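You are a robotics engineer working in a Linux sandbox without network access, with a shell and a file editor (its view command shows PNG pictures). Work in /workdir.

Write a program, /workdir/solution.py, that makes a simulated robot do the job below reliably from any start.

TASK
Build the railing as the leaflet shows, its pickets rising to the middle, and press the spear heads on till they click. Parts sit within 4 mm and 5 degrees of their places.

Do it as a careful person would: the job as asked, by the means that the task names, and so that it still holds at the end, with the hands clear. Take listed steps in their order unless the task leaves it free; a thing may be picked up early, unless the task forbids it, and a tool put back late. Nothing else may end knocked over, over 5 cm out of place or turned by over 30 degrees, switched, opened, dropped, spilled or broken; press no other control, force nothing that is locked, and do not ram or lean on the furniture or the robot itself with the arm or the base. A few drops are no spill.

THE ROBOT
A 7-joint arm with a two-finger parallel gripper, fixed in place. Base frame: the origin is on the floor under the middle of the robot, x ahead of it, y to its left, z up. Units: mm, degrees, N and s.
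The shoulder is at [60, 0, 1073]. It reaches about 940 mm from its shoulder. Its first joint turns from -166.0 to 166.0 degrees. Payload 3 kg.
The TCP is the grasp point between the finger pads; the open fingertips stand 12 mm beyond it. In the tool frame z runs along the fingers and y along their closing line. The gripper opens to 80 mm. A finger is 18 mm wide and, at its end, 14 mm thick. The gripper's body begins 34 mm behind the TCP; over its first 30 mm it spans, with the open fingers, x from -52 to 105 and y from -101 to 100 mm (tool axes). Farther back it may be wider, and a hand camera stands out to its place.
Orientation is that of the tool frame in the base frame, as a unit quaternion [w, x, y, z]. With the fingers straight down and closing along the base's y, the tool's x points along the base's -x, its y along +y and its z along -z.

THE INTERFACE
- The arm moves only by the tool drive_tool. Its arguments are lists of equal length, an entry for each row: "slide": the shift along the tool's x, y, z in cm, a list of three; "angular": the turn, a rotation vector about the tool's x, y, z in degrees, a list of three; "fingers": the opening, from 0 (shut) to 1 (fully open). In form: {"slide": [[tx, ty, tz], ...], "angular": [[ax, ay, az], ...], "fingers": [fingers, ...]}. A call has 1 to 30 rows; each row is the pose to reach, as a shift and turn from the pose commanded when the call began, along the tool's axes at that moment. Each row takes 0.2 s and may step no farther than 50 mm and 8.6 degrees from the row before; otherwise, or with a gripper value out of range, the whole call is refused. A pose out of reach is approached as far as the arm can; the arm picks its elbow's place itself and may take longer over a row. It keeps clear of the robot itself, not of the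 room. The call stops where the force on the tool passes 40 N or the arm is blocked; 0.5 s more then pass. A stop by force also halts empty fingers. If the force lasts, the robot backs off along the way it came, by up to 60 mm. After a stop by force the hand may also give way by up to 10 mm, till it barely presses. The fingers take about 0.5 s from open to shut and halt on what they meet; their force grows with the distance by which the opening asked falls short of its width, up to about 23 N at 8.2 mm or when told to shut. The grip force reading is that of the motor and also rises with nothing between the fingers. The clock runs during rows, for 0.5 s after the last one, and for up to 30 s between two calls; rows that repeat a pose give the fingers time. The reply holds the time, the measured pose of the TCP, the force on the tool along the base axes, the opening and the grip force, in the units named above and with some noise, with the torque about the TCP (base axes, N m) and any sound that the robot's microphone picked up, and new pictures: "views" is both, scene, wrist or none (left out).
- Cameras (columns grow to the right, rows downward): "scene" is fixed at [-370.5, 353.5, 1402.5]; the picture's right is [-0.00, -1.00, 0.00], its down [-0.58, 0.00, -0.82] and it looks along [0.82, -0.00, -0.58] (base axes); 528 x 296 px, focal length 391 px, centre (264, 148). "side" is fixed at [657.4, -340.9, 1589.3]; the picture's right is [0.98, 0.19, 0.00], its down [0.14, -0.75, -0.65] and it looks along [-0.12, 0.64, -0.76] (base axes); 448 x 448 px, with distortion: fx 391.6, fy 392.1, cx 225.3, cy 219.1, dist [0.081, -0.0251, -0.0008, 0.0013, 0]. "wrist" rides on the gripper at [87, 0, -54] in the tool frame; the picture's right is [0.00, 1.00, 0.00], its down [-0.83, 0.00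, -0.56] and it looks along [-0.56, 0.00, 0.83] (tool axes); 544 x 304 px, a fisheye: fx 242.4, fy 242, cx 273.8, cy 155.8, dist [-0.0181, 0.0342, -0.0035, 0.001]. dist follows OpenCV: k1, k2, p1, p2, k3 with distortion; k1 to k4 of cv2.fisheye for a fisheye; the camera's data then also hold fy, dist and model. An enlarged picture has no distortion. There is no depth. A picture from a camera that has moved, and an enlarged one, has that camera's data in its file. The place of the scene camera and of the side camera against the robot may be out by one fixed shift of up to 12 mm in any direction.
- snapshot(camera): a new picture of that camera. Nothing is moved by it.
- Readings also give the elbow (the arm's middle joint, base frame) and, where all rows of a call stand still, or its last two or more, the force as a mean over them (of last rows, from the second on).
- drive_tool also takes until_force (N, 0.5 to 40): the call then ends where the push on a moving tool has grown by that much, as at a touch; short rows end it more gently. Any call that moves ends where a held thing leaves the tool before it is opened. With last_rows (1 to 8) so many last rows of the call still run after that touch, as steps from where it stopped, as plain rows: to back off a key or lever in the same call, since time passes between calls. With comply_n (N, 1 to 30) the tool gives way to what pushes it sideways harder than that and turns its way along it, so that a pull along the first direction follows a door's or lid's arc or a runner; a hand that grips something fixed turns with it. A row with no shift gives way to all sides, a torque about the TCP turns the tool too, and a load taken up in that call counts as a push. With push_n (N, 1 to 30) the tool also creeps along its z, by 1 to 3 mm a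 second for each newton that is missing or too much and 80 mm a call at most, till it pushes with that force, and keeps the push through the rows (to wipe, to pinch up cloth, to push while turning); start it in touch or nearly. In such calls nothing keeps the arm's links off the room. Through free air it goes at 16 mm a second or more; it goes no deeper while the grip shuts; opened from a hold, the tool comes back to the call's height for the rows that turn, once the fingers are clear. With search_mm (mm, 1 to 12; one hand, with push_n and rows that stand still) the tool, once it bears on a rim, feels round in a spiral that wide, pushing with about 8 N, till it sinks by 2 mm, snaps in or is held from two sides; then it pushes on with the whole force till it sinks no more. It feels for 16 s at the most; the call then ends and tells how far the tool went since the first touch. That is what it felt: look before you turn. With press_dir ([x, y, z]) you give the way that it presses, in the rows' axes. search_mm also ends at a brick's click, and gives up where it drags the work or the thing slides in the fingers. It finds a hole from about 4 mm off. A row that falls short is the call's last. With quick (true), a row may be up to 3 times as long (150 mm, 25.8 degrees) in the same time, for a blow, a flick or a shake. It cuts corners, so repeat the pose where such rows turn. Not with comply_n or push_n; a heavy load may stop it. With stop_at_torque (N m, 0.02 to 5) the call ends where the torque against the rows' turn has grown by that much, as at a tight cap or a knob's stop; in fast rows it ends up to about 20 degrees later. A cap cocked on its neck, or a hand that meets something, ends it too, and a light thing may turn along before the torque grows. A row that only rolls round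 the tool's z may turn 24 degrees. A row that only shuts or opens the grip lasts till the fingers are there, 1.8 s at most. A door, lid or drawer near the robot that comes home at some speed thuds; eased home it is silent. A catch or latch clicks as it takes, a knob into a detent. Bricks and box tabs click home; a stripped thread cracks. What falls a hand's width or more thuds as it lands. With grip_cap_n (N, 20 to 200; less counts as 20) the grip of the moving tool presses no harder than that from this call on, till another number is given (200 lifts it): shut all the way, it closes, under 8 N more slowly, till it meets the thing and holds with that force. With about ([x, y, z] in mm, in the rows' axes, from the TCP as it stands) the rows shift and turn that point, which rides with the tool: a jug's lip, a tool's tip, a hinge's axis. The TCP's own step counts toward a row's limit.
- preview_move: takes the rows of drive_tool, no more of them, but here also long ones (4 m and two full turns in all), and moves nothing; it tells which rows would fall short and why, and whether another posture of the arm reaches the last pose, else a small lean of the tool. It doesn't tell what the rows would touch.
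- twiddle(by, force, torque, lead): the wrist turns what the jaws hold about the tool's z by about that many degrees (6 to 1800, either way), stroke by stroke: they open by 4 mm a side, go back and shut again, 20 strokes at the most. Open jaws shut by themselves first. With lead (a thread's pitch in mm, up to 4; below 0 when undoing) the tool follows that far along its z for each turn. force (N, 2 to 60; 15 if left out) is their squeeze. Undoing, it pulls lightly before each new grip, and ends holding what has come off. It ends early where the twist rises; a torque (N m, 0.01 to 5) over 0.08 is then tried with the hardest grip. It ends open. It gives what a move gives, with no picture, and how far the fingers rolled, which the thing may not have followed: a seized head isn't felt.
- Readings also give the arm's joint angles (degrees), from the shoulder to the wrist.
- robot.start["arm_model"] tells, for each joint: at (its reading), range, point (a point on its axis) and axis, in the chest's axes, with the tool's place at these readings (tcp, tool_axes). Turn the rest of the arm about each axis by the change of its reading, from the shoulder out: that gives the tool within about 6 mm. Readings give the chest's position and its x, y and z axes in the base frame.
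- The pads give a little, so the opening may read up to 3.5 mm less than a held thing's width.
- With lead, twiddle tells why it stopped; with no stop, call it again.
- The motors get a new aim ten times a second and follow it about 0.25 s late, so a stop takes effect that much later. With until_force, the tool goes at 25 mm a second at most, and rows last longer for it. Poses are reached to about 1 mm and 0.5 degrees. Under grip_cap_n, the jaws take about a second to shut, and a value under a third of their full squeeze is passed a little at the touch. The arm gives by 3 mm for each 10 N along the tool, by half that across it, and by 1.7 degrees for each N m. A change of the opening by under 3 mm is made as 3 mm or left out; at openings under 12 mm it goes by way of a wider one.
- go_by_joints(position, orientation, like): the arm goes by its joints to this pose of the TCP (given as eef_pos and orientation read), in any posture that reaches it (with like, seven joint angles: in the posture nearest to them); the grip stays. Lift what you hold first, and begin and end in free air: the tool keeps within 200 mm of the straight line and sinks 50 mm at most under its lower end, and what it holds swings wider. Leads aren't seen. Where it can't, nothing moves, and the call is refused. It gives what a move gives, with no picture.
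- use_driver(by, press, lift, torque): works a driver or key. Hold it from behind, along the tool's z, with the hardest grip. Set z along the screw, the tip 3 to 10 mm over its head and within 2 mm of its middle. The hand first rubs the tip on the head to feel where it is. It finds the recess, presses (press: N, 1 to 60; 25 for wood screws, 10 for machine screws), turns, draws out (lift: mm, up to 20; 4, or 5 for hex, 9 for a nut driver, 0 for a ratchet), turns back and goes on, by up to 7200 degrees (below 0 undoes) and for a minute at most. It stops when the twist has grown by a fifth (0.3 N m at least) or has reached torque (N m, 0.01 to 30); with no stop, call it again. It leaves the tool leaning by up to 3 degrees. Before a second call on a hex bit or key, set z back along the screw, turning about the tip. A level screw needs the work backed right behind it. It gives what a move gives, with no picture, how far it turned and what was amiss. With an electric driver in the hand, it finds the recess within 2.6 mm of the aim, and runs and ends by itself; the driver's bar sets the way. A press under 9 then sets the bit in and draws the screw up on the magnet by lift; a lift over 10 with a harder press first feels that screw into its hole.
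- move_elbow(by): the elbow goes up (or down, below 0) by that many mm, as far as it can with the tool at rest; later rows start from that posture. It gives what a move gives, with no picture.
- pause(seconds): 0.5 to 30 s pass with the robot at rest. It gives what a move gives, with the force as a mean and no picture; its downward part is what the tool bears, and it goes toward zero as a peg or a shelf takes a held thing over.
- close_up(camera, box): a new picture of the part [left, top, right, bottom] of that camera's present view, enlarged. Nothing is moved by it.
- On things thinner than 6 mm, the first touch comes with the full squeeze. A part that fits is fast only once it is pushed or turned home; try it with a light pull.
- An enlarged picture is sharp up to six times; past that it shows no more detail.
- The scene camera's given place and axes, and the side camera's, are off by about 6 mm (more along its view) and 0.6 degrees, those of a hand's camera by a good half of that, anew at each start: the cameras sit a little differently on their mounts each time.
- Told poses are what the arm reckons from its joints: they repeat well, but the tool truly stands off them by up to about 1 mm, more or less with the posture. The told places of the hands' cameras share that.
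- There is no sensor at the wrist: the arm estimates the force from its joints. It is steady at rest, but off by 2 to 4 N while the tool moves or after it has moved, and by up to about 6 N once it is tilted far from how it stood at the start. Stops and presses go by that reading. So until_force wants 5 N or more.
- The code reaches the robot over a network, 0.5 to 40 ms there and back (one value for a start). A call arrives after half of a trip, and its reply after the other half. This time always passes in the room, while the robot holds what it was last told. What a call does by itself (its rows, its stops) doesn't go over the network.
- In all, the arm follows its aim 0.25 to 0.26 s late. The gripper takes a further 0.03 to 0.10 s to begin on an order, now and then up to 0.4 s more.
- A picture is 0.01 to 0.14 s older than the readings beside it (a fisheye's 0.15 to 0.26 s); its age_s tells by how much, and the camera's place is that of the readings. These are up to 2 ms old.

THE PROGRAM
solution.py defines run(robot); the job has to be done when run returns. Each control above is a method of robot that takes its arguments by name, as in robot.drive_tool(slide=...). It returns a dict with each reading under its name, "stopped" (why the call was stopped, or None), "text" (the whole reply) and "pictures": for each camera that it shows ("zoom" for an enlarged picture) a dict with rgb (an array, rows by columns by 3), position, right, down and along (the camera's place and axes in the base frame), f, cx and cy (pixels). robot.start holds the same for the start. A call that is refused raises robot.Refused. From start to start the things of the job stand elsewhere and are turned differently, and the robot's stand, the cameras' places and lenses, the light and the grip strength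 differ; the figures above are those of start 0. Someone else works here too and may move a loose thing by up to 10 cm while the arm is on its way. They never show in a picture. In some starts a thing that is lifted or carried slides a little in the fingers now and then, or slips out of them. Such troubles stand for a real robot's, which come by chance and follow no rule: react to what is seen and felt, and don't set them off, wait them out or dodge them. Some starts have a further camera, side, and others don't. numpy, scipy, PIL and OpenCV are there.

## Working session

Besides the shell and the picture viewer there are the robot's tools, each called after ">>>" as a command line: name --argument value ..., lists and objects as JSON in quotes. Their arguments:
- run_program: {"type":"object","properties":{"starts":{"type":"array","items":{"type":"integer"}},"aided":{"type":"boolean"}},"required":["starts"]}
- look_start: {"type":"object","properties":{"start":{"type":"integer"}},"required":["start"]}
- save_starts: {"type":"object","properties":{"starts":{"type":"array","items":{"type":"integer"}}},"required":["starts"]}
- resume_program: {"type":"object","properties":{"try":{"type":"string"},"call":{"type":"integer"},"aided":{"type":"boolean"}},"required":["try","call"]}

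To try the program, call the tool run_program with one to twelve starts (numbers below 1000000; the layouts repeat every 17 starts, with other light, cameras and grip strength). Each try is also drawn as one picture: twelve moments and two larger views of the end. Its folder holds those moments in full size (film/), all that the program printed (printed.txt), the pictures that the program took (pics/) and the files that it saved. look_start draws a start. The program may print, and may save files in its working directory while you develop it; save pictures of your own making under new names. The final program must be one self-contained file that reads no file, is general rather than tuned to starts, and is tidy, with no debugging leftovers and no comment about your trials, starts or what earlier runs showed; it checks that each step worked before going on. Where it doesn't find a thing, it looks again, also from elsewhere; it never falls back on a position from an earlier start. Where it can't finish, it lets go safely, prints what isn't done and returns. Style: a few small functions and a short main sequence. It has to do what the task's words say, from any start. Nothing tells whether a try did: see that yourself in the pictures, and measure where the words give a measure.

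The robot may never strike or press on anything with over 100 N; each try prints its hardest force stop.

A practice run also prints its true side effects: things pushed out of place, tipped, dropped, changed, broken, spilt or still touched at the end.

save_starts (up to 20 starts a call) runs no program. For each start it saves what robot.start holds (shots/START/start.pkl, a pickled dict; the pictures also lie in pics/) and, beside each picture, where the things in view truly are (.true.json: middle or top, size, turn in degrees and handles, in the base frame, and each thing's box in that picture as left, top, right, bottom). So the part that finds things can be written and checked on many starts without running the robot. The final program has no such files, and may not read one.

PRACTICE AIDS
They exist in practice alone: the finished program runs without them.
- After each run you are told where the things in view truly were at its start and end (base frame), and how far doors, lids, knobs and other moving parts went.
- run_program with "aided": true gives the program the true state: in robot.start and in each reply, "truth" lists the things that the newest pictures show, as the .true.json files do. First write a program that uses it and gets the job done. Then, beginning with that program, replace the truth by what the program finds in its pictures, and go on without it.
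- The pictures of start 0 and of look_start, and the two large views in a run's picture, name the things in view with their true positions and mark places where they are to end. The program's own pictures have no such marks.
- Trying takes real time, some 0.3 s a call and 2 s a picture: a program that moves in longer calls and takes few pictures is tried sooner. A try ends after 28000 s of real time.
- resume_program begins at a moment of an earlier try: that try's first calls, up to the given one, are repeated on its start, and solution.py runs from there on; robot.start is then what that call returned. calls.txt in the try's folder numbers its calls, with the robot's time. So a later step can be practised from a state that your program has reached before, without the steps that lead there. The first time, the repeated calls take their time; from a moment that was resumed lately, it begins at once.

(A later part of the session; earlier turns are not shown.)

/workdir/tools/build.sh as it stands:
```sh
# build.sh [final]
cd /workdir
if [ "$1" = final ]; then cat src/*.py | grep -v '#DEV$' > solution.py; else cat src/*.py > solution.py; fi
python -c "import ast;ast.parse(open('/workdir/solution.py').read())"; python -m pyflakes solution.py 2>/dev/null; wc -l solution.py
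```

```bash
cd /workdir && cp -r src tmp/src_036 && bash tools/build.sh final && sed -n 1,620p solution.py
```

```text
1768 solution.py
"""Builds the border railing of the leaflet.

Every part is known by its shape. Its pose is measured by fitting that shape to the edges in the
wrist camera's pictures: before it is picked, while it is held over its place, and once it is left
there. Grips are chosen from many by reach and by room for the arm. Units are mm, degrees and N.
"""
import itertools
from collections import namedtuple
from functools import cache, cached_property

import cv2
import numpy as np
from numpy.linalg import inv as inverse
from scipy.spatial import ConvexHull, KDTree
from scipy.spatial.transform import Rotation


# ---------------------------------------------------------------- poses

def pose(turn=np.eye(3), place=(0, 0, 0)):
    T = np.eye(4)
    T[:3, :3], T[:3, 3] = turn, place
    return T


def shift(x=0.0, y=0.0, z=0.0):
    return pose(place=(x, y, z))


def spin(axis, degrees):
    c, s = np.cos(np.radians(degrees)), np.sin(np.radians(degrees))
    i, j = {"x": (1, 2), "y": (2, 0), "z": (0, 1)}[axis]
    T = np.eye(4)
    T[i, i], T[i, j], T[j, i], T[j, j] = c, -s, s, c
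    return T


def nudge(v):
    """The pose of a shift v[:3] and a rotation vector v[3:]."""
    return pose(cv2.Rodrigues(np.radians(np.asarray(v[3:], float)))[0], v[:3])


def apart(A, B):
    """The nudge that takes A to B, in A's axes."""
    D = inverse(A) @ B
    return np.r_[D[:3, 3], Rotation.from_matrix(D[:3, :3]).as_rotvec(degrees=True)]


def carry(T, points):
    return np.asarray(points, float) @ T[:3, :3].T + T[:3, 3]


def heading(v):
    return np.degrees(np.arctan2(v[1], v[0]))


def wrap(angle, period=360):
    return (angle + period / 2) % period - period / 2


def length(v):
    return np.linalg.norm(v, axis=-1)


# ---------------------------------------------------------------- shapes

CROSSWISE = [[1, 2], [0, 2], [0, 1]]        # for each axis, the other two


def box(x0, x1, y0, y1, z0, z1):
    return np.array(list(itertools.product((x0, x1), (y0, y1), (z0, z1))), float)


def square(width, z, x=0.0):
    return np.array([(x + i * width / 2, j * width / 2, z) for i, j in ((1, 1), (-1, 1), (-1, -1), (1, -1))])


def circle(width, z, x=0.0, y=0.0, corners=32):
    a = np.arange(corners) * 2 * np.pi / corners
    return np.c_[x + width / 2 * np.cos(a), y + width / 2 * np.sin(a), np.full(corners, z)]


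def stack(section, *levels):
    return np.vstack([section(width, z) for width, z in levels])


class Shape:
    """A thing made of convex solids, with outlines (corners, facing along z) drawn on it.

    points lie on its edges, skin all over it, core inside it (outside a bore along z) and halo round it.
    """

    def __init__(self, solids, outlines=(), step=2.0, bore=0.0):
        self.solids, self.corners, self.step, self.planes, edges, faces = solids, np.vstack(solids), step, [], [], []
        for corners in solids:
            hull = ConvexHull(corners)
            faces += [strewn(triangle, 2 * step) for triangle in corners[hull.simplices]]
            self.planes.append(np.unique(hull.equations.round(4), axis=0))
            for i, (face, neighbours) in enumerate(zip(hull.simplices, hull.neighbors)):
                for k, j in enumerate(neighbours):
                    if j > i and hull.equations[i, :3] @ hull.equations[j, :3] < 0.9999:
                        edges.append((*corners[np.delete(face, k)], *hull.equations[[i, j], :3]))
        for corners, facing in outlines:
            edges += [(a, b, (0, 0, facing), (0, 0, 0)) for a, b in zip(corners, np.roll(corners, 1, 0))]
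        rows, dense = [], []
        for a, b, one, other in edges:
            count = max(1, round(min(length(b - a) / step, 3 * np.sqrt(length(b - a) / step))))
            rows += [(a + (b - a) * (k + 0.5) / count, (b - a) / length(b - a), one, other) for k in range(count)]
            dense.append(np.linspace(a, b, 2 + int(length(b - a) / step)))
        self.points, self.ways, self.one, self.other = np.array(rows, float).transpose(1, 0, 2)
        self.sharp = np.sum(self.one * self.other, 1) < 0.9
        self.low, self.high = self.corners.min(0), self.corners.max(0)
        self.middle, self.radius = (self.low + self.high) / 2, length(self.high - self.low) / 2
        cloud = np.random.default_rng(0).uniform(self.low - 8 * step, self.high + 8 * step, (20000, 3))
        depth = np.maximum(self.gap(cloud), bore / 2 - length(cloud[:, :2]))
        self.core, self.halo = cloud[depth < -0.4 * step], cloud[(depth > 3 * step) & (depth < 7 * step)]
        self.skin = np.vstack([thinned(np.vstack([self.corners, *dense]), 2 * step),
                               thinned(np.vstack(faces), min(4 * step, 12))])

    def hides(self, eye, points):
        """Which of the points lie behind this thing, seen from the eye."""
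        hidden = np.zeros(len(points), bool)
        for planes in self.planes:
            out = planes[:, :3] @ eye + planes[:, 3] + 0.15
            rate = (points - eye) @ planes[:, :3].T
            cross = -out / np.where(abs(rate) < 1e-9, 1e-9, rate)
            enter = np.where(rate < 0, cross, 0).max(1)
            hidden |= np.maximum(enter, 0) < np.where(rate >= 0, cross, 1).min(1).clip(max=1)
        return hidden

    def lift_over(self, points, up, margins):
        """How far this thing must go along up to be clear of the points by their margins, and to stay so."""
        lift = 0.0
        for planes in self.planes:
            rate = planes[:, :3] @ up + 1e-9
            cross = (points @ planes[:, :3].T + planes[:, 3] - margins[:, None]) / rate
            last, first = cross[:, rate < 0].min(1), cross[:, rate > 0].max(1)
            lift = last[last > first].max(initial=lift)
        return lift

    def gap(self, points):
        """How far each point lies outside this thing, at the least."""
        return np.min([(points @ planes[:, :3].T + planes[:, 3]).max(-1) for planes in self.planes], 0)


def strewn(triangle, spacing):
    """Points all over a triangle, no further apart than spacing."""
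    n = 1 + int(length(triangle - np.roll(triangle, 1, 0)).max() / spacing)
    i, j = np.triu_indices(n + 1)
    return np.c_[i, j - i, n - j] @ triangle / n


def thinned(points, cell):
    return points[np.unique(np.floor(points / cell), axis=0, return_index=True)[1]]


# ---------------------------------------------------------------- the parts

PITCH, SEAT, BEAM = 64, 12, 38        # bottom rail: holes apart, their floor, its top
HOLES = [PITCH * k for k in range(-2, 3)]
SLOTS = [42 * k for k in range(-2, 3)]        # of the picket stand
UPRIGHT, LYING, FLIPPED = np.eye(4), spin("y", 90), spin("x", 180)
QUARTERS = [spin("z", a) for a in (0, 90, 180, 270)]
EIGHTHS = [turn @ way for way in (UPRIGHT, FLIPPED) for turn in QUARTERS]


class Kind:
    """A sort of thing: how it looks, which turns leave it the same, and how it rests on the table.

    The first of its rests is the usual one. Its halts, in which it may be put down on the way, are the
    stops at each quarter turn.
    """

    def __init__(self, name, shape, colour, rests, turns=QUARTERS[::2], stops=()):
        self.name, self.shape, self.colour, self.turns = name, shape, colour, np.array(turns)
        self.rests, self.halts = rests, []
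        for T in [turn @ stop for stop in stops for turn in QUARTERS]:
            if not any(np.allclose(T @ turn, other) for turn in turns for other in self.halts):
                self.halts.append(T)


def picket(name, size):
    shape = Shape([stack(square, (10, 0), (10, size - 7), (4, size))])
    return Kind(name, shape, "iron", [shift(z=5) @ LYING], QUARTERS, [shift(z=5) @ LYING, UPRIGHT])


def holes(width, z, facing=1):
    return [(square(width, z, x), facing) for x in HOLES]


def flange(side):
    return np.vstack([box(-150, 150, 7.2 * side, 12 * side, 4.7, 8.2),
                      box(-148.5, 148.5, 8.7 * side, 10.5 * side, 9.7, 9.7)])


BASE = Kind("bottom rail", Shape(
    [box(-160, 160, -13, 13, 6, BEAM), box(120, 160, -70, 70, 0, 6), box(-160, -120, -70, 70, 0, 6)],
    holes(14.3, BEAM) + [(circle(9, 6, x, y, 12), 1) for x in (-140, 140) for y in (-52, 52)]), "red", [UPRIGHT])
PICKETS = SHORT, MEDIUM, LONG = picket("short picket", 170), picket("medium picket", 190), picket("long picket", 210)
COLLAR_RESTS = [shift(z=25), shift(z=15) @ LYING]
COLLAR = Kind("collar", Shape(
    [stack(circle, (24.2, 25 * s), (24.2, 20 * s), (19.5, 14 * s)) for s in (1, -1)]
    + [stack(circle, (19.5, -14), (27.5, -8), (30, -3.5), (30, 3.5), (27.5, 8), (19.5, 14))],
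    [(square(13.2, 25 * s), s) for s in (1, -1)], 1.5),
    "brass", COLLAR_RESTS, EIGHTHS, [*COLLAR_RESTS, COLLAR_RESTS[1] @ spin("z", 45)])
CHANNEL = Kind("channel rail", Shape(
    [box(-150, 150, -12, 12, 0, 4.7), flange(1), flange(-1)], holes(14.2, 4.7) + holes(12, 0, -1)),
    "red", [shift(z=14), UPRIGHT], stops=[UPRIGHT])
RING_RESTS = [shift(z=33.5) @ spin("x", 90), shift(z=25.5) @ spin("x", 90), shift(z=6)]
RING = Kind("ring", Shape(
    [stack(circle, (51, -5.9), (51, 5.9))], [(circle(45, 5.9 * s), s) for s in (1, -1)], 1.5, bore=45),
    "iron", RING_RESTS, [spin("z", a) @ way for way in (UPRIGHT, FLIPPED) for a in range(0, 360, 5)], RING_RESTS[1:])
FLAT = Kind("flat rail", Shape([box(-150, 150, -12, 12, -2.5, 2.5)], holes(13.7, 2.5) + holes(13.7, -2.5, -1)),
            "iron", [shift(z=16.5), shift(z=2.5)], EIGHTHS[::2], [shift(z=2.5)])
SPEAR_RESTS = [shift(z=8.4) @ spin("y", 89), UPRIGHT]
SPEAR = Kind("spear head", Shape(
    [stack(square, (16.7, 0), (16.7, 20)), stack(square, (17.1, 20), (17.1, 23), (8, 26)),
     stack(square, (8, 26), (18, 34), (2.4, 58))], [(square(13, 0), -1)], 1.0),
    "brass", SPEAR_RESTS, QUARTERS, SPEAR_RESTS)

LEAFLET = Kind("leaflet", Shape([np.array([(x, y, z) for x in (-211, 211) for y, z in ((0, 0), (150, 263), (198, 0))])],
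                                step=6.0), "paper", [UPRIGHT], [UPRIGHT])
STAND = Kind("picket stand", Shape([box(-105, 105, -40, 40, 0, 35)], step=3.0), "wood", [UPRIGHT])
CRADLES = Kind("ring stand", Shape(
    [box(-72, 72, -45, 45, 0, 8)] + [box(x - 23, x + 23, y + 6.7 * s, y + 10.7 * s, 8, 14)
                                     for x in (-42, 42) for y in (-28, 28) for s in (1, -1)]), "wood", [UPRIGHT])
TRESTLE = Kind("trestle", Shape(
    [box(x - 7.5, x + 7.5, -47, 47, 0, 14) for x in (-90, 90)] + [box(-90, 90, -8, 8, 0, 10)]), "wood", [UPRIGHT])
POINTED = (SPEAR, *PICKETS)        # these look different from their two ends


# ---------------------------------------------------------------- the hand and its grips

LENS = shift(87, 0, -54) @ spin("y", -34.26) @ spin("z", 90)        # the wrist camera in the tool's axes
PALM = Shape([np.vstack([box(-20, 20, -101, 100, -34, -34), box(-32, 32, -104, 102, -126, -85)])], step=6.0)
FITTINGS = Shape([box(-52, -25, -21, 21, -88, -44), carry(LENS, box(-14, 14, -14, 14, -30, 0)),
                  np.vstack([box(20, 30, -9, 9, -112, -94), box(86, 104, -9, 9, -84, -68)])], step=6.0)
PAD = np.array([[(8.9, 2, 9.3), (8.9, 9.45, 9.3)], [(8.9, 9.45, 9.3), (8.9, 9.45, -6.3)],      # edges of a black pad
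                [(8.9, 7.95, -6.3), (-8.7, 8.25, -5.8)], [(-8.7, 2, -5.8), (-8.7, 8.25, -5.8)]])


@cache
def fingers(opening):
    half = opening / 2
    return Shape([np.vstack([box(-9, 9, s * half, s * (half + 14), -6, 12),
                             box(-10.5, 10.5, s * (half + 3), s * (half + 26), -40, -30)]) for s in (1, -1)], step=6.0)


def pad_edges(opening):
    """Points on the edges of both pads, and the edges' directions there."""
    ends = np.vstack([(PAD + (0, opening / 2, 0)) * (1, side, 1) for side in (1, -1)])
    spans = ends[:, 1] - ends[:, 0]
    points = ends[:, 0] + np.linspace(0.15, 0.85, 10)[:, None, None] * spans
    return points.reshape(-1, 3), np.tile(spans / length(spans)[:, None], (10, 1))


def hand_pose(place, bearing, tilt=0.0, roll=0.0):
    """The tool pointing down, then tilted towards the bearing; that lowers its camera unless roll is 180."""
    return shift(*place) @ spin("z", bearing) @ spin("y", 180 - tilt) @ spin("z", roll)


class Grip:
    """A way to hold a thing: the tool's pose in the thing's axes, the width held, and a cost for being less sure."""

    def __init__(self, hold, width, cost=0.0, slant=0.0):
        self.hold, self.width, self.cost = hold, width, cost
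        self.opening = round(width / np.cos(np.radians(slant)) + 18 * np.tan(np.radians(slant))) + 11


def grips_at(frame, width, tilts, cost=0.0, yaws=(0,), floor=np.inf):
    """Grips from above at a frame's origin, drawn back so that the fingertips clear a floor that far below."""
    grips = []
    for tilt, yaw in itertools.product(tilts, yaws):
        slant = np.radians(abs(tilt))
        back = max(0, 12 * np.cos(slant) + 9 * np.sin(slant) + 1.6 - floor)
        grips.append(Grip(frame @ hand_pose((0, 0, back), yaw, tilt), width, cost + abs(tilt) / 200))
    return grips


def picket_grips(kind):
    top, middle = shift(z=kind.shape.high[2] - 15), shift(z=kind.shape.middle[2] + 10) @ LYING
    return (grips_at(top, 10, (0, 10, -10, 20, -20, 30, -30)) + grips_at(top, 10, (-40, 40, 50), 0.6)
            + grips_at(middle, 10, (-28, -15, 0, 15), 1.5, BOTH_WAYS, floor=5)
            + [grip for x in (-45, -25, 30, 55)
               for grip in grips_at(middle @ shift(x), 10, (-25, 0), 2.5, BOTH_WAYS, floor=5)])


def rail_grips(on_trestle, on_table):
    """on_trestle and on_table tell how far below the rail's origin the fingertips may reach there."""
    return (grips_at(UPRIGHT, 24, (0, 8, -8), floor=on_trestle)
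            + grips_at(UPRIGHT, 24, (20, -20, -35), 0.5, floor=on_trestle)
            + [grip for x in (-20, 20) for grip in grips_at(shift(x), 24, (0, 20, -20, -35), 1.5, floor=on_trestle)]
            + grips_at(UPRIGHT, 24, (0, -20), 1.0, floor=on_table))


def slanting_grips(frame, width, floor, most):
    """Grips that meet a lying thing at a slant of up to most, so that it turns as the fingers shut."""
    return [Grip(grip.hold, width, grip.cost + slant / 20, slant) for slant in range(15, most + 1, 15) for grip in
            grips_at(frame, width, (0, -20, -35, -45, 20), 0.0, (slant, -slant, 180 + slant, 180 - slant), floor)]


BOTH_WAYS, EDGEWISE = (0, 180), spin("x", -90)
GRIPS = {kind: picket_grips(kind) for kind in PICKETS}
SIDES = [spin("z", yaw) for yaw in range(0, 90, 15)]        # of a collar
GRIPS[COLLAR] = [grip for side in SIDES for grip in (
    grips_at(side @ shift(z=1), 30, (-20, -35, -45, -53))
    + grips_at(side @ shift(z=26), 24, (0, 20, -20, -35), 0.1)
    + grips_at(side @ shift(3, 0, 28), 24, (-45,), 0.6)
    + grips_at(side @ LYING @ shift(z=3), 30, (30, 15, 0, -20, -40), 1.2)                       # when it lies
    + grips_at(side @ LYING @ shift(z=3), 50, (0, -20, -40), 1.2, (90,)))]                      # by its ends
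GRIPS[CHANNEL], GRIPS[FLAT] = rail_grips(2.6, 0), rail_grips(6, 2.5)
BY_FACES = [grips_at(spin("z", roll) @ EDGEWISE @ shift(z=28), 11.8, (0,))[0] for roll in (0, 2.5)]        # of a ring
< truncated lines 314-352 >
... self.table_tint = self.tool @ lens, opening, table_tint
        self.f, self.centre = picture["f"], np.array([picture["cx"], picture["cy"]]) - 0.5
        self.rgb, self.hand = picture["rgb"], [(fingers(round(opening)), self.tool), (PALM, self.tool)]
        self.size = np.array(self.rgb.shape[1::-1])
        self.lab = cv2.cvtColor(self.rgb.astype(np.float32) / 255, cv2.COLOR_RGB2Lab) * np.float32([1, 1.5, 1.5])

    @cached_property
    def colours(self):
        """For each colour, how likely each pixel is to be of it."""
        tint = tints(self.rgb) - self.table_tint
        odds = [sum(np.exp(-0.5 * np.sum(((tint - mean) / spread) ** 2, 2)) for mean, spread in np.float32(shades))
                for shades in COLOURS.values()]
        total = sum(odds) + 0.003
        return {name: np.float16(odd / total) for name, odd in zip(COLOURS, odds)}

    def detail(self):
        """The fine pattern of light and dark, outside the hand."""
        fine, coarse = (cv2.GaussianBlur(self.lab[..., 0], (0, 0), blur) for blur in (1.5, 5))
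        return np.tanh((fine - coarse) / 1.5) * self.outside([])

    def project(self, points):
        """Pixels of points given in the camera's axes."""
        return points[..., :2] / np.maximum(points[..., 2:], 1) * self.f + self.centre

    def pixels(self, T, points):
        return self.project(carry(inverse(self.eye) @ T, points))

    def holds(self, pixels, margin=4):
        return np.all((pixels > margin) & (pixels < self.size - margin), -1)

    def sample(self, image, pixels):
        column, row = np.moveaxis(np.clip(pixels.round(), 0, self.size - 1).astype(int), -1, 0)
        return np.float32(image[row, column])

    def open_to(self, T, points, others):
        """Which of the points are in the picture and behind nothing."""
        shown = self.holds(self.pixels(T, points))
        shown[shown] = unhidden(self.eye[:3, 3], carry(T, points[shown]), [*others, *self.hand])
        return shown

    def edges_of(self, shape, T, others=()):
        """The points on the shape's edges that this view shows, and the edges' directions there."""
        ray = carry(inverse(T), self.eye[:3, 3]) - shape.points
        ray /= length(ray)[:, None]
        one, other = np.sum(ray * shape.one, 1), np.sum(ray * shape.other, 1)
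        shown = np.where(shape.sharp, np.maximum(one, other) > 0.02, one * other < 0)
        shown &= (abs(np.sum(ray * shape.ways, 1)) < 0.97) & self.holds(self.pixels(T, shape.points))
        shown &= shown.cumsum() % (1 + shown.sum() // 400) == 0
        shown[shown] = self.open_to(T, shape.points[shown], [(shape, T), *others])
        return shape.points[shown], shape.ways[shown]

    def lines(self, C, points, ways):
        """Pixels and unit normals of edge points; C takes the points to the camera's axes."""
        pixels = self.project(carry(C, points))
        along = self.project(carry(C, points + 0.1 * ways)) - pixels
        return pixels, along[:, ::-1] * (1, -1) / length(along)[:, None]

    def nearest_edge(self, pixels, normals, reach):
        """How far along each normal the likeliest edge lies, and how clear it is (0 to 1)."""
        step = max(0.5, reach / 6)
        across = np.arange(-16, 17) * step
        along = np.array([-2, 0, 2])[:, None, None] * (normals[:, ::-1] * (1, -1))[:, None, None]
        grid = np.float32(pixels[:, None, None] + across[:, None] * normals[:, None, None] + along)
        grid = grid.reshape(len(pixels), -1, 2)
        colours = cv2.remap(self.lab, grid, None, cv2.INTER_LINEAR, borderMode=cv2.BORDER_REPLICATE)
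        colours = sum(np.split(colours, 3, axis=1)) / 3
        colours = cv2.GaussianBlur(colours, (7, 1), max(0.8, 0.9 / step))
        strength = length(np.gradient(colours, axis=1)) / min(step, 1)
        clear = strength / (strength + 1.0)
        peak = (strength >= np.roll(strength, 1, 1)) & (strength > np.roll(strength, -1, 1))
        best = (peak * clear ** 2 * np.exp(-0.5 * (across / reach) ** 2))[:, 1:-1].argmax(1) + 1
        a, b, c = (strength[np.arange(len(best)), best + k] for k in (-1, 0, 1))
        offset = across[best] + step * np.clip(0.5 * (a - c) / np.minimum(a - 2 * b + c, -1e-6), -1, 1)
        return offset, b ** 2 / (b ** 2 + 0.8 ** 2)

    @cached_property
    def grain(self):
        """Per pixel, the cosine and sine of twice the direction across the edge there."""
        gy, gx = np.gradient(cv2.GaussianBlur(self.lab, (0, 0), 1.2), axis=(0, 1))
        xx, yy, xy = (gx * gx).sum(2), (gy * gy).sum(2), (gx * gy).sum(2)
        return np.float16(cv2.GaussianBlur(np.dstack([xx - yy, 2 * xy]) / (xx + yy + 0.7)[..., None], (0, 0), 2.0))

    def match(self, T, points, ways, shifts):
        """For each shift of T, how many of the points lie on an edge that runs their way."""
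        C = inverse(self.eye) @ T
        nx, ny = self.lines(C, points, ways)[1].T
        pixels = self.project(carry(C, points) + (shifts @ self.eye[:3, :3])[:, None])
        return np.sum(self.sample(self.grain, pixels) * np.c_[nx * nx - ny * ny, 2 * nx * ny], (1, 2))

    def outside(self, things):
        """A mask of the pixels that show none of the things, nor the hand."""
        mask = np.ones(self.rgb.shape[:2], np.float32)
        for shape, T in [*things, *self.hand]:
            for solid in shape.solids:
                corners = carry(inverse(self.eye) @ T, solid)
                if corners[:, 2].min() > 10:
                    cv2.fillConvexPoly(mask, cv2.convexHull(self.project(corners).round().astype(np.int32)), 0)
        return cv2.erode(mask, np.ones((5, 5)))

    def weighted(self, colour, mask):
        return np.dstack([self.colours[colour] * mask, mask])

    def flattened(self, image, origin, cell, size):
        """The image as it lies on a level square of cells, the first of them at origin."""
        C = inverse(self.eye) @ shift(*origin)
        lens = np.array([[self.f, 0, self.centre[0]], [0, self.f, self.centre[1]], [0, 0, 1]])
        warp = lens @ (C[:3, [0, 1, 3]] * (cell, cell, 1))
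        return cv2.warpPerspective(image, warp, (size, size), flags=cv2.INTER_LINEAR | cv2.WARP_INVERSE_MAP)


def unhidden(eye, points, things):
    """Which of the points can be seen from the eye past the things (shape, pose)."""
    shown = np.ones(len(points), bool)
    if not len(points):
        return shown
    middle = points.mean(0)
    sight, spread = middle - eye, length(points - middle).max()
    centres = np.array([T[:3, :3] @ shape.middle + T[:3, 3] for shape, T in things]).reshape(-1, 3) - eye
    along = np.clip(centres @ sight / (sight @ sight), 0, 1)
    for (shape, T), aside in zip(things, length(centres - along[:, None] * sight)):
        if aside > shape.radius + spread:
            continue
        origin, ends = (eye - T[:3, 3]) @ T[:3, :3], (points - T[:3, 3]) @ T[:3, :3]
        near = shown & np.all((np.minimum(ends, origin) < shape.high) & (np.maximum(ends, origin) > shape.low), 1)
        if near.any():
            shown[near] = ~shape.hides(origin, ends[near])
    return shown


def settle(pairs, cameras, spread, reaches):
    """Finds the numbers x that lay edge points on the pictures' edges.

    pairs holds (view, points, ways); cameras(x) gives, for each pair, the pose of its points in the
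    camera; spread is how far each number is likely to be from 0. Returns x and the share of the
    points that then lie on an edge.
    """
    x, spread = np.zeros(len(spread)), np.asarray(spread, float)
    for reach in reaches:
        here = cameras(x)
        moved = [cameras(x + 0.01 * e) for e in np.eye(len(x))]
        slopes, misses, clears, reach_px = [], [], [], []
        for i, (view, points, ways) in enumerate(pairs):
            pixels, normals = view.lines(here[i], points, ways)
            reach_px.append(np.full(len(points), max(1.0, reach * view.f / carry(here[i], points)[:, 2].mean())))
            miss, clear = view.nearest_edge(pixels, normals, reach_px[-1][0])
            slopes.append(np.array([np.sum((view.project(carry(m[i], points)) - pixels) * normals, 1) / 0.01
                                    for m in moved]).T)
            misses.append(miss)
            clears.append(clear)
        slope, miss, clear, reach_px = map(np.concatenate, (slopes, misses, clears, reach_px))
        change = np.zeros(len(x))
        for _ in range(5):
            rest = (miss - slope @ change) / reach_px
            weight = clear / (1 + 2 * rest ** 2) ** 2 / (2 * reach_px) ** 2
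            change = np.linalg.solve(slope.T @ (slope * weight[:, None]) + np.diag(spread ** -2),
                                     slope.T @ (weight * miss) - x / spread ** 2)
        x += change
    return x, np.mean(clear * (abs(rest) < 1))


def shown_edges(views, shape, T, others):
    pairs = [(view, *view.edges_of(shape, T, others)) for view in views]
    return [pair for pair in pairs if len(pair[1]) > 8]


def fit(views, kind, T, frame, spread, others, reach=1.5):
    """The pose near T whose edges fit the views, and how well they and its colour do (0 to 1).

    spread is how far T may be off, as a nudge in the axes of frame.
    """
    support, own = 0.0, inverse(frame) @ T
    for reaches in (np.geomspace(reach, 1, 2 + int(reach)), (0.7, 0.5, 0.4, 0.4)):
        pairs = shown_edges(views, kind.shape, frame @ own, others)
        if not pairs:
            return T, 0.0
        eyes = [inverse(view.eye) @ frame for view, _, _ in pairs]
        x, support = settle(pairs, lambda x: eyes @ (nudge(x) @ own), spread, reaches)
        own = nudge(x) @ own
    return frame @ own, support * min(1.0, 2 * colour_share(views, kind, frame @ own, others))


def colour_share(views, kind, T, others, backdrop=()):
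    """How much of a thing at T has its colour in the views, save where it lies before things of the backdrop."""
    core, shares = kind.shape.core[:200], []
    shades = [kind.colour] + ["paper"] * (kind.colour == "brass")        # brass may glare
    for view in views:
        pixels = view.pixels(T, core[view.open_to(T, core, others)])
        if backdrop:
            pixels = pixels[view.sample(view.outside(backdrop), pixels) > 0]
        shares += list(sum(view.sample(view.colours[shade], pixels) for shade in shades))
    return (sum(shares) + 1) / (len(shares) + 3)


def search(views, kind, T, frame, span, others, least=0, trust=0.07):
    """Like fit, for a thing that may be off by as much as span; a pose far from T has to fit better by trust."""
    radii = length(carry(inverse(frame) @ T, kind.shape.corners)[:, CROSSWISE]).max(0)
    strides = np.clip(kind.shape.step, 2, 3) * np.r_[1, 1, 1, np.degrees(1.5 / radii)]
    steps = [np.arange(-n, n + 1) * stride for n, stride in zip(span // strides, strides)]
    shifts = np.array(list(itertools.product(*steps[:3]))) @ frame[:3, :3].T
    found = []
    for turn in itertools.product(*steps[3:]):
        U = frame @ nudge((0, 0, 0, *turn)) @ inverse(frame) @ T
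        pairs = shown_edges(views, kind.shape, U, others)
        score = sum((view.match(U, points, ways, shifts) for view, points, ways in pairs), np.zeros(len(shifts)))
        found.append((score.max() / (20 + sum(len(pair[1]) for pair in pairs)), shift(*shifts[score.argmax()]) @ U))
    starts = [T] + [U for _, U in sorted(found, key=lambda entry: -entry[0])[:2]]
    kept, *moved = (fit(views, kind, U, frame, np.clip(span, least, 3), others) for U in starts)
    best = max(moved, key=lambda entry: entry[1])
    T, support = best if best[1] > kept[1] + trust else kept
    if kind is COLLAR:
        return fit(views, kind, turned_by_hole(views, T, others), frame, np.clip(span, least, 3), others)
    return T, support


def turned_by_hole(views, T, others):
    """A collar's pose, turned about its axis till its square hole lies where the views show it."""
    shape = COLLAR.shape
    hole = length(shape.points[:, :2]) < 9.5
    points, ways = shape.points[hole], shape.ways[hole]

    def score(U):
        shown = [(view, view.open_to(U, points, [(shape, U), *others])) for view in views]
        return sum(view.match(U, points[mask], ways[mask], np.zeros((1, 3)))[0] for view, mask in shown)

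    return max((T @ spin("z", yaw) for yaw in sorted(np.arange(-45, 45, 1.5), key=abs)), key=score)


def shifted_by_rims(view, T, others):
    """The channel rail's pose, shifted across till its colour ends at both its rims."""
    rims = np.array([(x, y, 8.2) for x in range(-150, 151, 3) for y in (-12, 12)])
    rims, red = rims[view.open_to(T, rims, others)], view.colours["red"]

    def score(U):
        return sum(np.sign(inward) * view.sample(red, view.pixels(U, rims * (1, 1 - inward / 12, 1))).sum()
                   for inward in (-1.2, -0.8, -0.4, 0.4, 0.8, 1.2))

    return max((T @ shift(y=y) for y in sorted(np.arange(-35, 36) / 10, key=abs)), key=score)


def level(T, kind):
    """The level frame at the middle of a thing, headed along its length or, if that is upright, its x axis."""
    along = T[:3, np.argmax(kind.shape.high - kind.shape.low)]
    return shift(*carry(T, kind.shape.middle)) @ spin("z", heading(along if abs(along[2]) < 0.7 else T[:3, 0]))


def colour_map(views, pictures, origin, cell, size):
    """The views' common word on a level square; pictures hold (value x weight, weight) for each."""
    total = sum(view.flattened(picture, origin, cell, size) for view, picture in zip(views, pictures))
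    return total[..., 0] / (total[..., 1] + 0.3)


def spot(views, masks, kind, rest, centre, radius):
    """Scores and poses in which a thing resting so, within radius of centre, would fill a patch of its colour."""
    shape, cell = kind.shape, 2 * max(kind.shape.step, 2)
    rest = shift(*-carry(rest, shape.middle)[:2]) @ rest
    low, high, first, arc = (-np.inf, -np.inf, 1), (np.inf, np.inf, 51), 0, 360 if kind in POINTED else 180
    if kind is LEAFLET:        # it faces the robot, and is known by its front edge
        high, first, arc = (np.inf, -50, 15), heading(centre) - 160, 140
    core, halo = (carry(rest, points) for points in (shape.core, shape.halo))
    core, halo = (points[np.all((points > low) & (points < high), 1)][:100] for points in (core, halo))
    probes, weights = np.vstack([core, halo]), [1 / len(core)] * len(core) + [-0.8 / len(halo)] * len(halo)
    size, pad = int(2 * radius / cell), int(length(probes[:, :2]).max() / cell) + 2
    corner = centre - (radius, radius, 0)
    pictures = [view.weighted(kind.colour, mask) for view, mask in zip(views, masks)]
    layers = {k: colour_map(views, pictures, corner + np.array([-pad, -pad, k]) * cell, cell, size + 2 * pad)
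              for k in set(np.round(probes[:, 2] / cell))}
    best, yaws = np.zeros((size, size), np.float32), np.zeros((size, size))
    for yaw in first + np.arange(0, arc, np.degrees(1.5 / pad)):
        score = np.zeros_like(best)
        for (i, j, k), weight in zip(np.round(carry(spin("z", yaw), probes) / cell).astype(int), weights):
```

```bash
cd /workdir && sed -n 312,354p solution.py; echo ......; sed -n 620,900p solution.py
```

```text
BY_FACES = [grips_at(spin("z", roll) @ EDGEWISE @ shift(z=28), 11.8, (0,))[0] for roll in (0, 2.5)]        # of a ring
GRIPS[RING] = (BY_FACES
               + grips_at(EDGEWISE, 51, (0, -15, -30, -45), 0.5, (90, 270))                     # across it
               + grips_at(UPRIGHT, 51, (0, -20, -45, 31), 0.5, floor=6)
               + grips_at(shift(y=24), 3, (0, -20), 1.0, BOTH_WAYS, floor=6))                   # by its wall
GRIPS[SPEAR] = (grips_at(shift(z=11) @ LYING, 16.7, (-45, -40, -30, -20, -10, 0, 10), 0.0, BOTH_WAYS, floor=8.4)
                + grips_at(shift(z=29) @ LYING, 17.5, (-45, -30, 30), 0.6, BOTH_WAYS, floor=8.4)
                + grips_at(shift(z=29), 17.5, (0, 10, -10, 20, -20, 30, -30), 0.3)
                + grips_at(shift(z=36), 17.5, (-25, -30, -35), 0.8)
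                + grips_at(shift(z=29) @ EDGEWISE, 58, (0, -15, -30, -45), 0.8, BOTH_WAYS, floor=8.4))    # by its ends
SLANTING = {kind: [grip for z in kind.shape.middle[2] + np.array([-45, 10, 55])
                   for grip in slanting_grips(shift(z=z) @ LYING, 10, 5, 45)] for kind in PICKETS}
SLANTING[CHANNEL], SLANTING[FLAT] = slanting_grips(UPRIGHT, 24, 0, 30), slanting_grips(UPRIGHT, 24, 2.5, 15)
SLANTING[SPEAR] = slanting_grips(shift(z=29) @ LYING, 17, 8.4, 60)


# ---------------------------------------------------------------- fitting shapes to pictures

# For each shade of a colour: log(R/G), log(B/G) and log(G) against the table top's own, and how widely each scatters
COLOURS = {"table": [((0.0, 0.0, -0.1), (0.045, 0.045, 0.4))],
           "red": [((0.66, -0.29, -0.55), (0.11, 0.07, 0.45))],
           "brass": [((0.22, -0.58, 0.15), (0.045, 0.11, 0.5))],
           "wood": [((0.32, -0.41, 0.0), (0.045, 0.06, 0.35))],
           "paper": [((0.15, -0.2, 0.75), (0.07, 0.09, 0.25))],
           "iron": [((0.15, -0.14, -0.65), (0.06, 0.07, 0.4)), ((0.07, -0.06, -1.2), (0.07, 0.07, 0.2)),
                    ((0.115, -0.115, 0.15), (0.025, 0.025, 0.35))]}


def tints(rgb):
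    r, g, b = np.log(cv2.GaussianBlur(rgb.astype(np.float32), (0, 0), 1.0) + 4).transpose(2, 0, 1)
    return np.dstack([r - g, b - g, g])


class View:
    """An undistorted picture from the wrist camera, with the tool's pose and opening at the time."""

    def __init__(self, picture, opening, lens=LENS, table_tint=None):
        axes = Rotation.from_matrix(np.array([picture[k] for k in ("right", "down", "along")]).T)
        self.tool = pose(axes.as_matrix(), picture["position"]) @ inverse(LENS)
        self.eye, self.opening, self.table_tint = self.tool @ lens, opening, table_tint
        self.f, self.centre = picture["f"], np.array([picture["cx"], picture["cy"]]) - 0.5
        self.rgb, self.hand = picture["rgb"], [(fingers(round(opening)), self.tool), (PALM, self.tool)]
        self.size = np.array(self.rgb.shape[1::-1])
......
        for (i, j, k), weight in zip(np.round(carry(spin("z", yaw), probes) / cell).astype(int), weights):
            score = cv2.scaleAdd(layers[k][pad + j:pad + j + size, pad + i:pad + i + size], weight, score)
        yaws[score > best] = yaw
        best = np.maximum(best, score)
    peaks = np.argwhere((best > 0.2) & (best == cv2.dilate(best, np.ones((7, 7)))))
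    return [(best[j, i], shift(*(corner + (i * cell, j * cell, 0))) @ spin("z", yaws[j, i]) @ rest) for j, i in peaks]


def betters(places, scores):
    """For each of the places, how many in the same square of the table have a higher score."""
    squares = places[:, :2] // 80 @ (1, 1000)
    order, counts = np.lexsort((-scores, squares)), np.zeros(len(scores))
    counts[order] = np.arange(len(order)) - np.searchsorted(squares[order], squares[order])
    return counts


def tumble(views, masks, kind, centre, radius):
    """Poses in any attitude, best first, in which a thing within radius of centre would fill a space of its colour."""
    shape, rng, cell, corner = kind.shape, np.random.default_rng(0), 3.5, centre - (radius, radius, 0)
    pictures = [view.weighted(kind.colour, mask) for view, mask in zip(views, masks)]
    size = int(2 * radius / cell)
    space = np.array([np.float16(colour_map(views, pictures, corner + (0, 0, cell * k), cell, size) ** 2)
                      for k in range(72)]).T
    space[:, :, [0, -1]] = 0
    probes = np.float32(np.vstack([shape.core[:50], shape.halo[:50]]) - shape.middle)

    def scores(turns, places):
        turned = probes @ np.float32(turns.as_matrix()).transpose(0, 2, 1)
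        cells = (turned + np.float32(places[:, None] - corner)) / cell
        filled = space[tuple(np.clip(cells + 0.5, 0, np.array(space.shape) - 1).astype(np.int16).T)]
        sunk = np.maximum(-cells[:, :50, 2].min(1), 0)
        return filled[:50].mean(0, float) - 0.8 * filled[50:].mean(0, float) - sunk / 4

    seeds = np.argwhere(space >= 0.3 * space.max())
    seeds = seeds[betters(cell * seeds, space[tuple(seeds.T)]) < 500]
    turns = Rotation.from_quat(rng.normal(size=(12000, 4)))
    places = corner + cell * rng.choice(seeds, len(turns)) - turns.apply(rng.choice(probes[:50], len(turns)))
    best, radii = scores(turns, places), length(shape.core.std(0)[CROSSWISE])
    for stride in np.geomspace(10, 1, 120):
        keep = np.argsort(betters(places, best) / 1500 - best)[:max(300, int(len(best) * 0.96))]
        turns, places, best = turns[keep], places[keep], best[keep]
        reach = stride * rng.uniform(size=(len(best), 1))
        new_turns = turns * Rotation.from_rotvec(rng.normal(size=places.shape) * reach / radii)
        new_places = places + rng.normal(size=places.shape) * reach
        new = scores(new_turns, new_places)
        better = new > best
        turns[better], places[better], best[better] = new_turns[better], new_places[better], new[better]
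    order = np.argsort(betters(places, best) / 100 - best)
    return [pose(turns[i].as_matrix(), places[i]) @ shift(*-shape.middle) for i in order]


# ---------------------------------------------------------------- the table and what is on it

SEEN, SURE = 0.4, 0.6        # a fit better than this is taken for the thing, and than this ends the search
STOCK = {LEAFLET: 1, STAND: 1, SHORT: 2, MEDIUM: 2, LONG: 1, CHANNEL: 1, FLAT: 1, RING: 4, CRADLES: 1, TRESTLE: 1,
         COLLAR: 3, SPEAR: 5}


class Thing:
    """Something on the table; unpacks as its shape and its pose."""

    def __init__(self, kind, T, place=None, doubtful=False):
        self.kind, self.T, self.place, self.doubtful = kind, T, place, doubtful

    def __iter__(self):
        return iter((self.kind.shape, self.T))

    @property
    def middle(self):
        return carry(self.T, self.kind.shape.middle)

    @property
    def corners(self):
        return carry(self.T, self.kind.shape.corners)


class Table:
    """The table top as the views show it round a point near its middle: height, tint and outline.

    failed holds the things that were thought to lie on it, but could not be picked up.
    """

    def __init__(self, views, near):
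        self.failed, heights = [], near[2] + np.arange(-150, 151, 5)
        details = {view: view.detail() for view in views[:5]}
        self.centre = max((np.array([*near[:2], z]) for z in heights), key=lambda at: self.accord(details, at))
        corner = self.centre - (200, 200, 0)
        patch = np.concatenate([view.flattened(np.dstack([tints(view.rgb), view.outside([])]), corner, 5, 80)
                                for view in views]).reshape(-1, 4)
        self.tint = np.median(patch[patch[:, 3] == 1, :3], 0)
        for view in views:
            view.table_tint = self.tint
        origin, cell, size = self.centre - (1000, 1000, 0), 5, 400
        top = colour_map(views, [view.weighted("table", view.outside([])) for view in views], origin, cell, size) > 0.5
        top = cv2.morphologyEx(np.uint8(top), cv2.MORPH_OPEN, np.ones((3, 3)))
        _, patches, stats, _ = cv2.connectedComponentsWithStats(top)
        middle, sides, angle = cv2.minAreaRect(cv2.findNonZero(np.uint8(patches == 1 + stats[1:, 4].argmax())))
        self.T = shift(*origin) @ shift(*np.array(middle) * cell) @ spin("z", angle)
        self.half = np.array(sides) * cell / 2

    @staticmethod
    def accord(details, centre):
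        """How well the details of some views agree on what lies in the level plane through centre."""
        layers = np.array([view.flattened(detail, centre - (400, 400, 0), 4, 200) for view, detail in details.items()])
        return np.sum(layers.sum(0) ** 2) / (np.sum(layers ** 2) + 1e-6)

    def mask(self, view):
        """The pixels of a view that have the table top behind them."""
        top = carry(self.T, np.mgrid[-1:1:40j, -1:1:40j, :1].reshape(3, -1).T * (*self.half - 10, 0))
        top = carry(inverse(view.eye), top + (0, 0, self.centre[2] - self.T[2, 3]))
        outline = cv2.convexHull(view.project(top[top[:, 2] > 50]).round().astype(np.int32))
        return cv2.fillConvexPoly(np.zeros(view.size[::-1], np.float32), outline, 1)

    def inset(self, points):
        """How far within the table's outline the points lie."""
        return np.min(self.half - abs(carry(inverse(self.T), points)[..., :2]), -1)


def lens_by_pads(views):
    """The camera's pose in the tool's axes, shifted so that it sees the finger pads where they are."""
    pairs = [(view, *pad_edges(view.opening)) for view in views]
    shifts = np.array(list(itertools.product(np.arange(-14, 15.0), repeat=3)))
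    score = np.hstack([sum(view.match(view.tool, points, ways, part @ view.tool[:3, :3].T)
                           for view, points, ways in pairs) for part in np.split(shifts, 29)])
    seen = inverse(LENS) @ shift(*shifts[score.argmax()])
    x, _ = settle(pairs, lambda x: [seen @ shift(*x)] * len(pairs), (2, 2, 2), (1, 0.7, 0.5, 0.3, 0.3))
    return inverse(seen @ shift(*x))


def lens_by_rail(views, lens, T):
    """The camera's pose, turned so that the views agree on the bottom rail near T; that rail; how well they do."""
    pairs = shown_edges(views, BASE.shape, T, [])
    tools = np.array([inverse(view.tool) @ T for view, _, _ in pairs])
    x, support = settle(pairs, lambda x: inverse(lens) @ nudge(x[:6]) @ tools @ nudge((*x[6:9], 0, 0, x[9])),
                        (0.03, 0.03, 0.03, 0.5, 0.5, 0.5, 20, 20, 20, 5), (10, 8, 6, 4, 3, 2, 1.5, 1, 1, 0.7, 0.7, 0.5))
    return inverse(nudge(x[:6])) @ lens, T @ nudge((*x[6:9], 0, 0, x[9])), support


def clash(kind, T, things, share=0.15):
    """Whether a thing at T would stand where one of the things is."""
    core = carry(T, kind.shape.core[:200])
    return any(np.mean(shape.gap(carry(inverse(U), core)) < 0) > share for shape, U in things)


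def masks_for(views, table, kind, things):
    """For each view, the pixels over the table that show neither a thing's outline nor one that looks like a kind."""
    similar = [thing for thing in things if kind.colour in (thing.kind.colour, "wood") or thing.kind is LEAFLET
               or (kind.colour, thing.kind.colour) == ("brass", "wood")]
    brush = np.ones((5, 5))
    outlines = [cv2.morphologyEx(cv2.dilate(view.outside(things), brush), cv2.MORPH_GRADIENT, brush) for view in views]
    return [view.outside(similar) * table.mask(view) * (1 - outline) for view, outline in zip(views, outlines)]


def guesses(views, table, kind, rests, things):
    """Rough poses, best first, of things of a kind that rest on the table."""
    masks = masks_for(views, table, kind, things)
    spots = [entry for rest in rests for entry in spot(views, masks, kind, rest, table.centre, 650)]
    return [T for _, T in sorted(spots, key=lambda entry: -entry[0]) if table.inset(level(T, kind)[:3, 3]) > 0]


def measure(views, kind, T, things, play, sliding=False):
    """The pose of a thing that rests within play of T, or if sliding further along its length, and how well it fits."""
    seeing = [view for view in views if view.holds(view.pixels(T, kind.shape.middle), -50)]
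    lengthwise = max(play, min(50, sliding * kind.shape.radius / 1.6))
    span = np.array([lengthwise, play, 0.3, 0.1, 0.1, min(15, np.degrees(2 * play / kind.shape.radius))])
    return search(seeing, kind, T, level(T, kind), span, things, trust=-0.05 if sliding else 0.07)


def both_ways(kind, T):
    """A pose on the table and, for a thing with two unlike ends, the same turned end for end."""
    frame = level(T, kind)
    return [T, frame @ spin("z", 180) @ inverse(frame) @ T][:1 + (kind in POINTED)]


def least_support(kind):
    return 0.25 if kind.colour in ("wood", "paper") else SEEN


def resting(views, table, kind, rests, things, count):
    """Fits (pose, support) of things of a kind that rest on the table, till count of them are sure."""
    fits, tried, solid = [], 0, [thing for thing in things if thing.kind.colour != "wood"]
    for T in guesses(views, table, kind, rests, things):
        sure = [(kind.shape, U) for U, support in fits if support > SURE]
        if tried < 2 * (count + len(rests)) and len(sure) < count and not clash(kind, T, solid + sure):
            tried, play = tried + 1, max(6.0, 4 * kind.shape.step)
            fits += [measure(views, kind, U, things, play, sliding=True) for U in both_ways(kind, T)]
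    return fits


def refits(views, kind, T, things):
    """Fits (pose, support) of a thing in any attitude whose place and long axis are roughly those of T."""
    shape, fits = kind.shape, []
    long = (shape.high - shape.low == max(shape.high - shape.low)) & (kind is not RING)
    span = np.r_[np.where(long, min(24, shape.radius / 3), 4), np.where(long, 45, 0)]
    seeing = [view for view in views if view.holds(view.pixels(T, shape.middle), -50)]
    frames = [T @ shift(*shape.middle) @ spin("x", angle) for angle in range(0, 360, 15)]
    for frame in [max(frames, key=lambda frame: frame[2, 2])] if long[0] else frames[::12][:1 + (kind in POINTED)]:
        T = fit(seeing, kind, frame @ shift(*-shape.middle), frame, (5, 5, 5, 10, 10, 10), things, 5)[0]
        T, support = search(seeing, kind, T, T @ shift(*shape.middle), span, things, least=3, trust=0)
        shown = sum(view.open_to(T, shape.core[:100], things).mean() for view in seeing)
        fits.append((T, support * min(1.0, shown)))
    return fits


def askew(views, table, kind, things, count, centre, radius):
    """Fits of fallen things of a kind, in any attitude and within radius of centre, till count of them are sure."""
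    rough, fits, sure = [], [], 0
    for T in tumble(views, masks_for(views, table, kind, things), kind, centre, radius):
        if len(rough) < (3 if sure >= count else 8) and not clash(kind, T, [*things, *rough], 0.3):
            rough.append((kind.shape, T))
            fits += refits(views, kind, T, things)
            sure += fits[-1][1] > SURE
    return fits


def find(views, table, kind, things, count, fallen):
    """Up to count more things of a kind: as they were laid out, or if fallen in any way. Failed ones count for less."""
    failed = [thing for thing in table.failed if thing.kind is kind]

    def merit(T, support):
        return SEEN + (support - SEEN) / 2 ** sum(clash(kind, T, [thing]) for thing in failed)

    rests = kind.rests if fallen else [] if kind in PICKETS else kind.rests[:1]
    fits = resting(views, table, kind, rests, things, count + bool(failed)) if rests else []
    fits = [(T, merit(T, support), merit(T, support) > SURE and kind not in PICKETS) for T, support in fits]
    if fallen and kind in GRIPS and sum(support > SURE + 0.1 and sure for _, support, sure in fits) < count:
        fits += [(T, merit(T, support) - 0.04, False)
                 for T, support in askew(views, table, kind, things, count + bool(failed), table.centre, 650)]
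    found, solid = [], [thing for thing in things if thing.kind.colour != "wood"]
    for T, support, sure in sorted(fits, key=lambda entry: -entry[1]):
        if support > least_support(kind) and len(found) < count and not clash(kind, T, solid + found):
            found.append(Thing(kind, T, doubtful=fallen and kind in GRIPS and not sure))
    return found


def pickets_in(stand, views, things):
    """The missing pickets that are in their stand, with the lengths that go best with the tips shown."""
    wanted = [kind for kind in PICKETS for _ in range(missing(kind, things))]
    slots = [stand.T @ shift(x, 0, 5) for x in SLOTS]
    fits = [fit(views, SHORT, T, T, (2, 2, 0.3, 0.5, 0.5, 1), things, 3) for T in slots
            if not clash(SHORT, T, [thing for thing in things if thing is not stand])]
    poses = [T for T, support in sorted(fits, key=lambda entry: -entry[1]) if support > SEEN][:len(wanted)]
    marks = [np.cumsum([tip_shown(views, kind, T, things) - 0.5 for kind in PICKETS]) for T in poses]
    kinds = max(itertools.permutations(wanted, len(poses)),
                key=lambda kinds: sum(mark[PICKETS.index(kind)] for mark, kind in zip(marks, kinds)))
    return [Thing(kind, T) for kind, T in zip(kinds, poses)]


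def tip_shown(views, kind, T, things):
    """The share of the edges of a picket's last 19 mm that the views show."""
    shown, count = 0.0, 3
    for view, points, ways in shown_edges(views, kind.shape, T, things):
        tip = points[:, 2] > kind.shape.high[2] - 19
        if tip.any():
            miss, clear = view.nearest_edge(*view.lines(inverse(view.eye) @ T, points[tip], ways[tip]), 1.5)
            shown, count = shown + clear @ (abs(miss) < 1.5), count + tip.sum()
    return shown / count


def missing(kind, things):
    return STOCK[kind] - sum(thing.kind is kind for thing in things)


def take_stock(views, table, things, fallen):
    """Adds to the things those that are missing and that the views show; if fallen, in any attitude."""
    for kind in STOCK:
        if kind is PICKETS[0]:
            things += [found for stand in things if stand.kind is STAND for found in pickets_in(stand, views, things)]
        if missing(kind, things):
            things += find(views, table, kind, things, missing(kind, things), fallen)


def first_sight(views, pad_views, near):
    """The camera's true pose in the hand, the table and the bottom rail, or None without that rail."""
    lens = lens_by_pads(pad_views)
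    for view in views:
        view.eye = view.tool @ lens
    table = Table(views, near)
    for T in guesses(views, table, BASE, BASE.rests, [])[:5]:
        T = search(views, BASE, T, level(T, BASE), np.array([14, 6, 14, 0.1, 0.1, 1.5]), [])[0]
        true_lens, T, support = lens_by_rail(views, lens, T)
```

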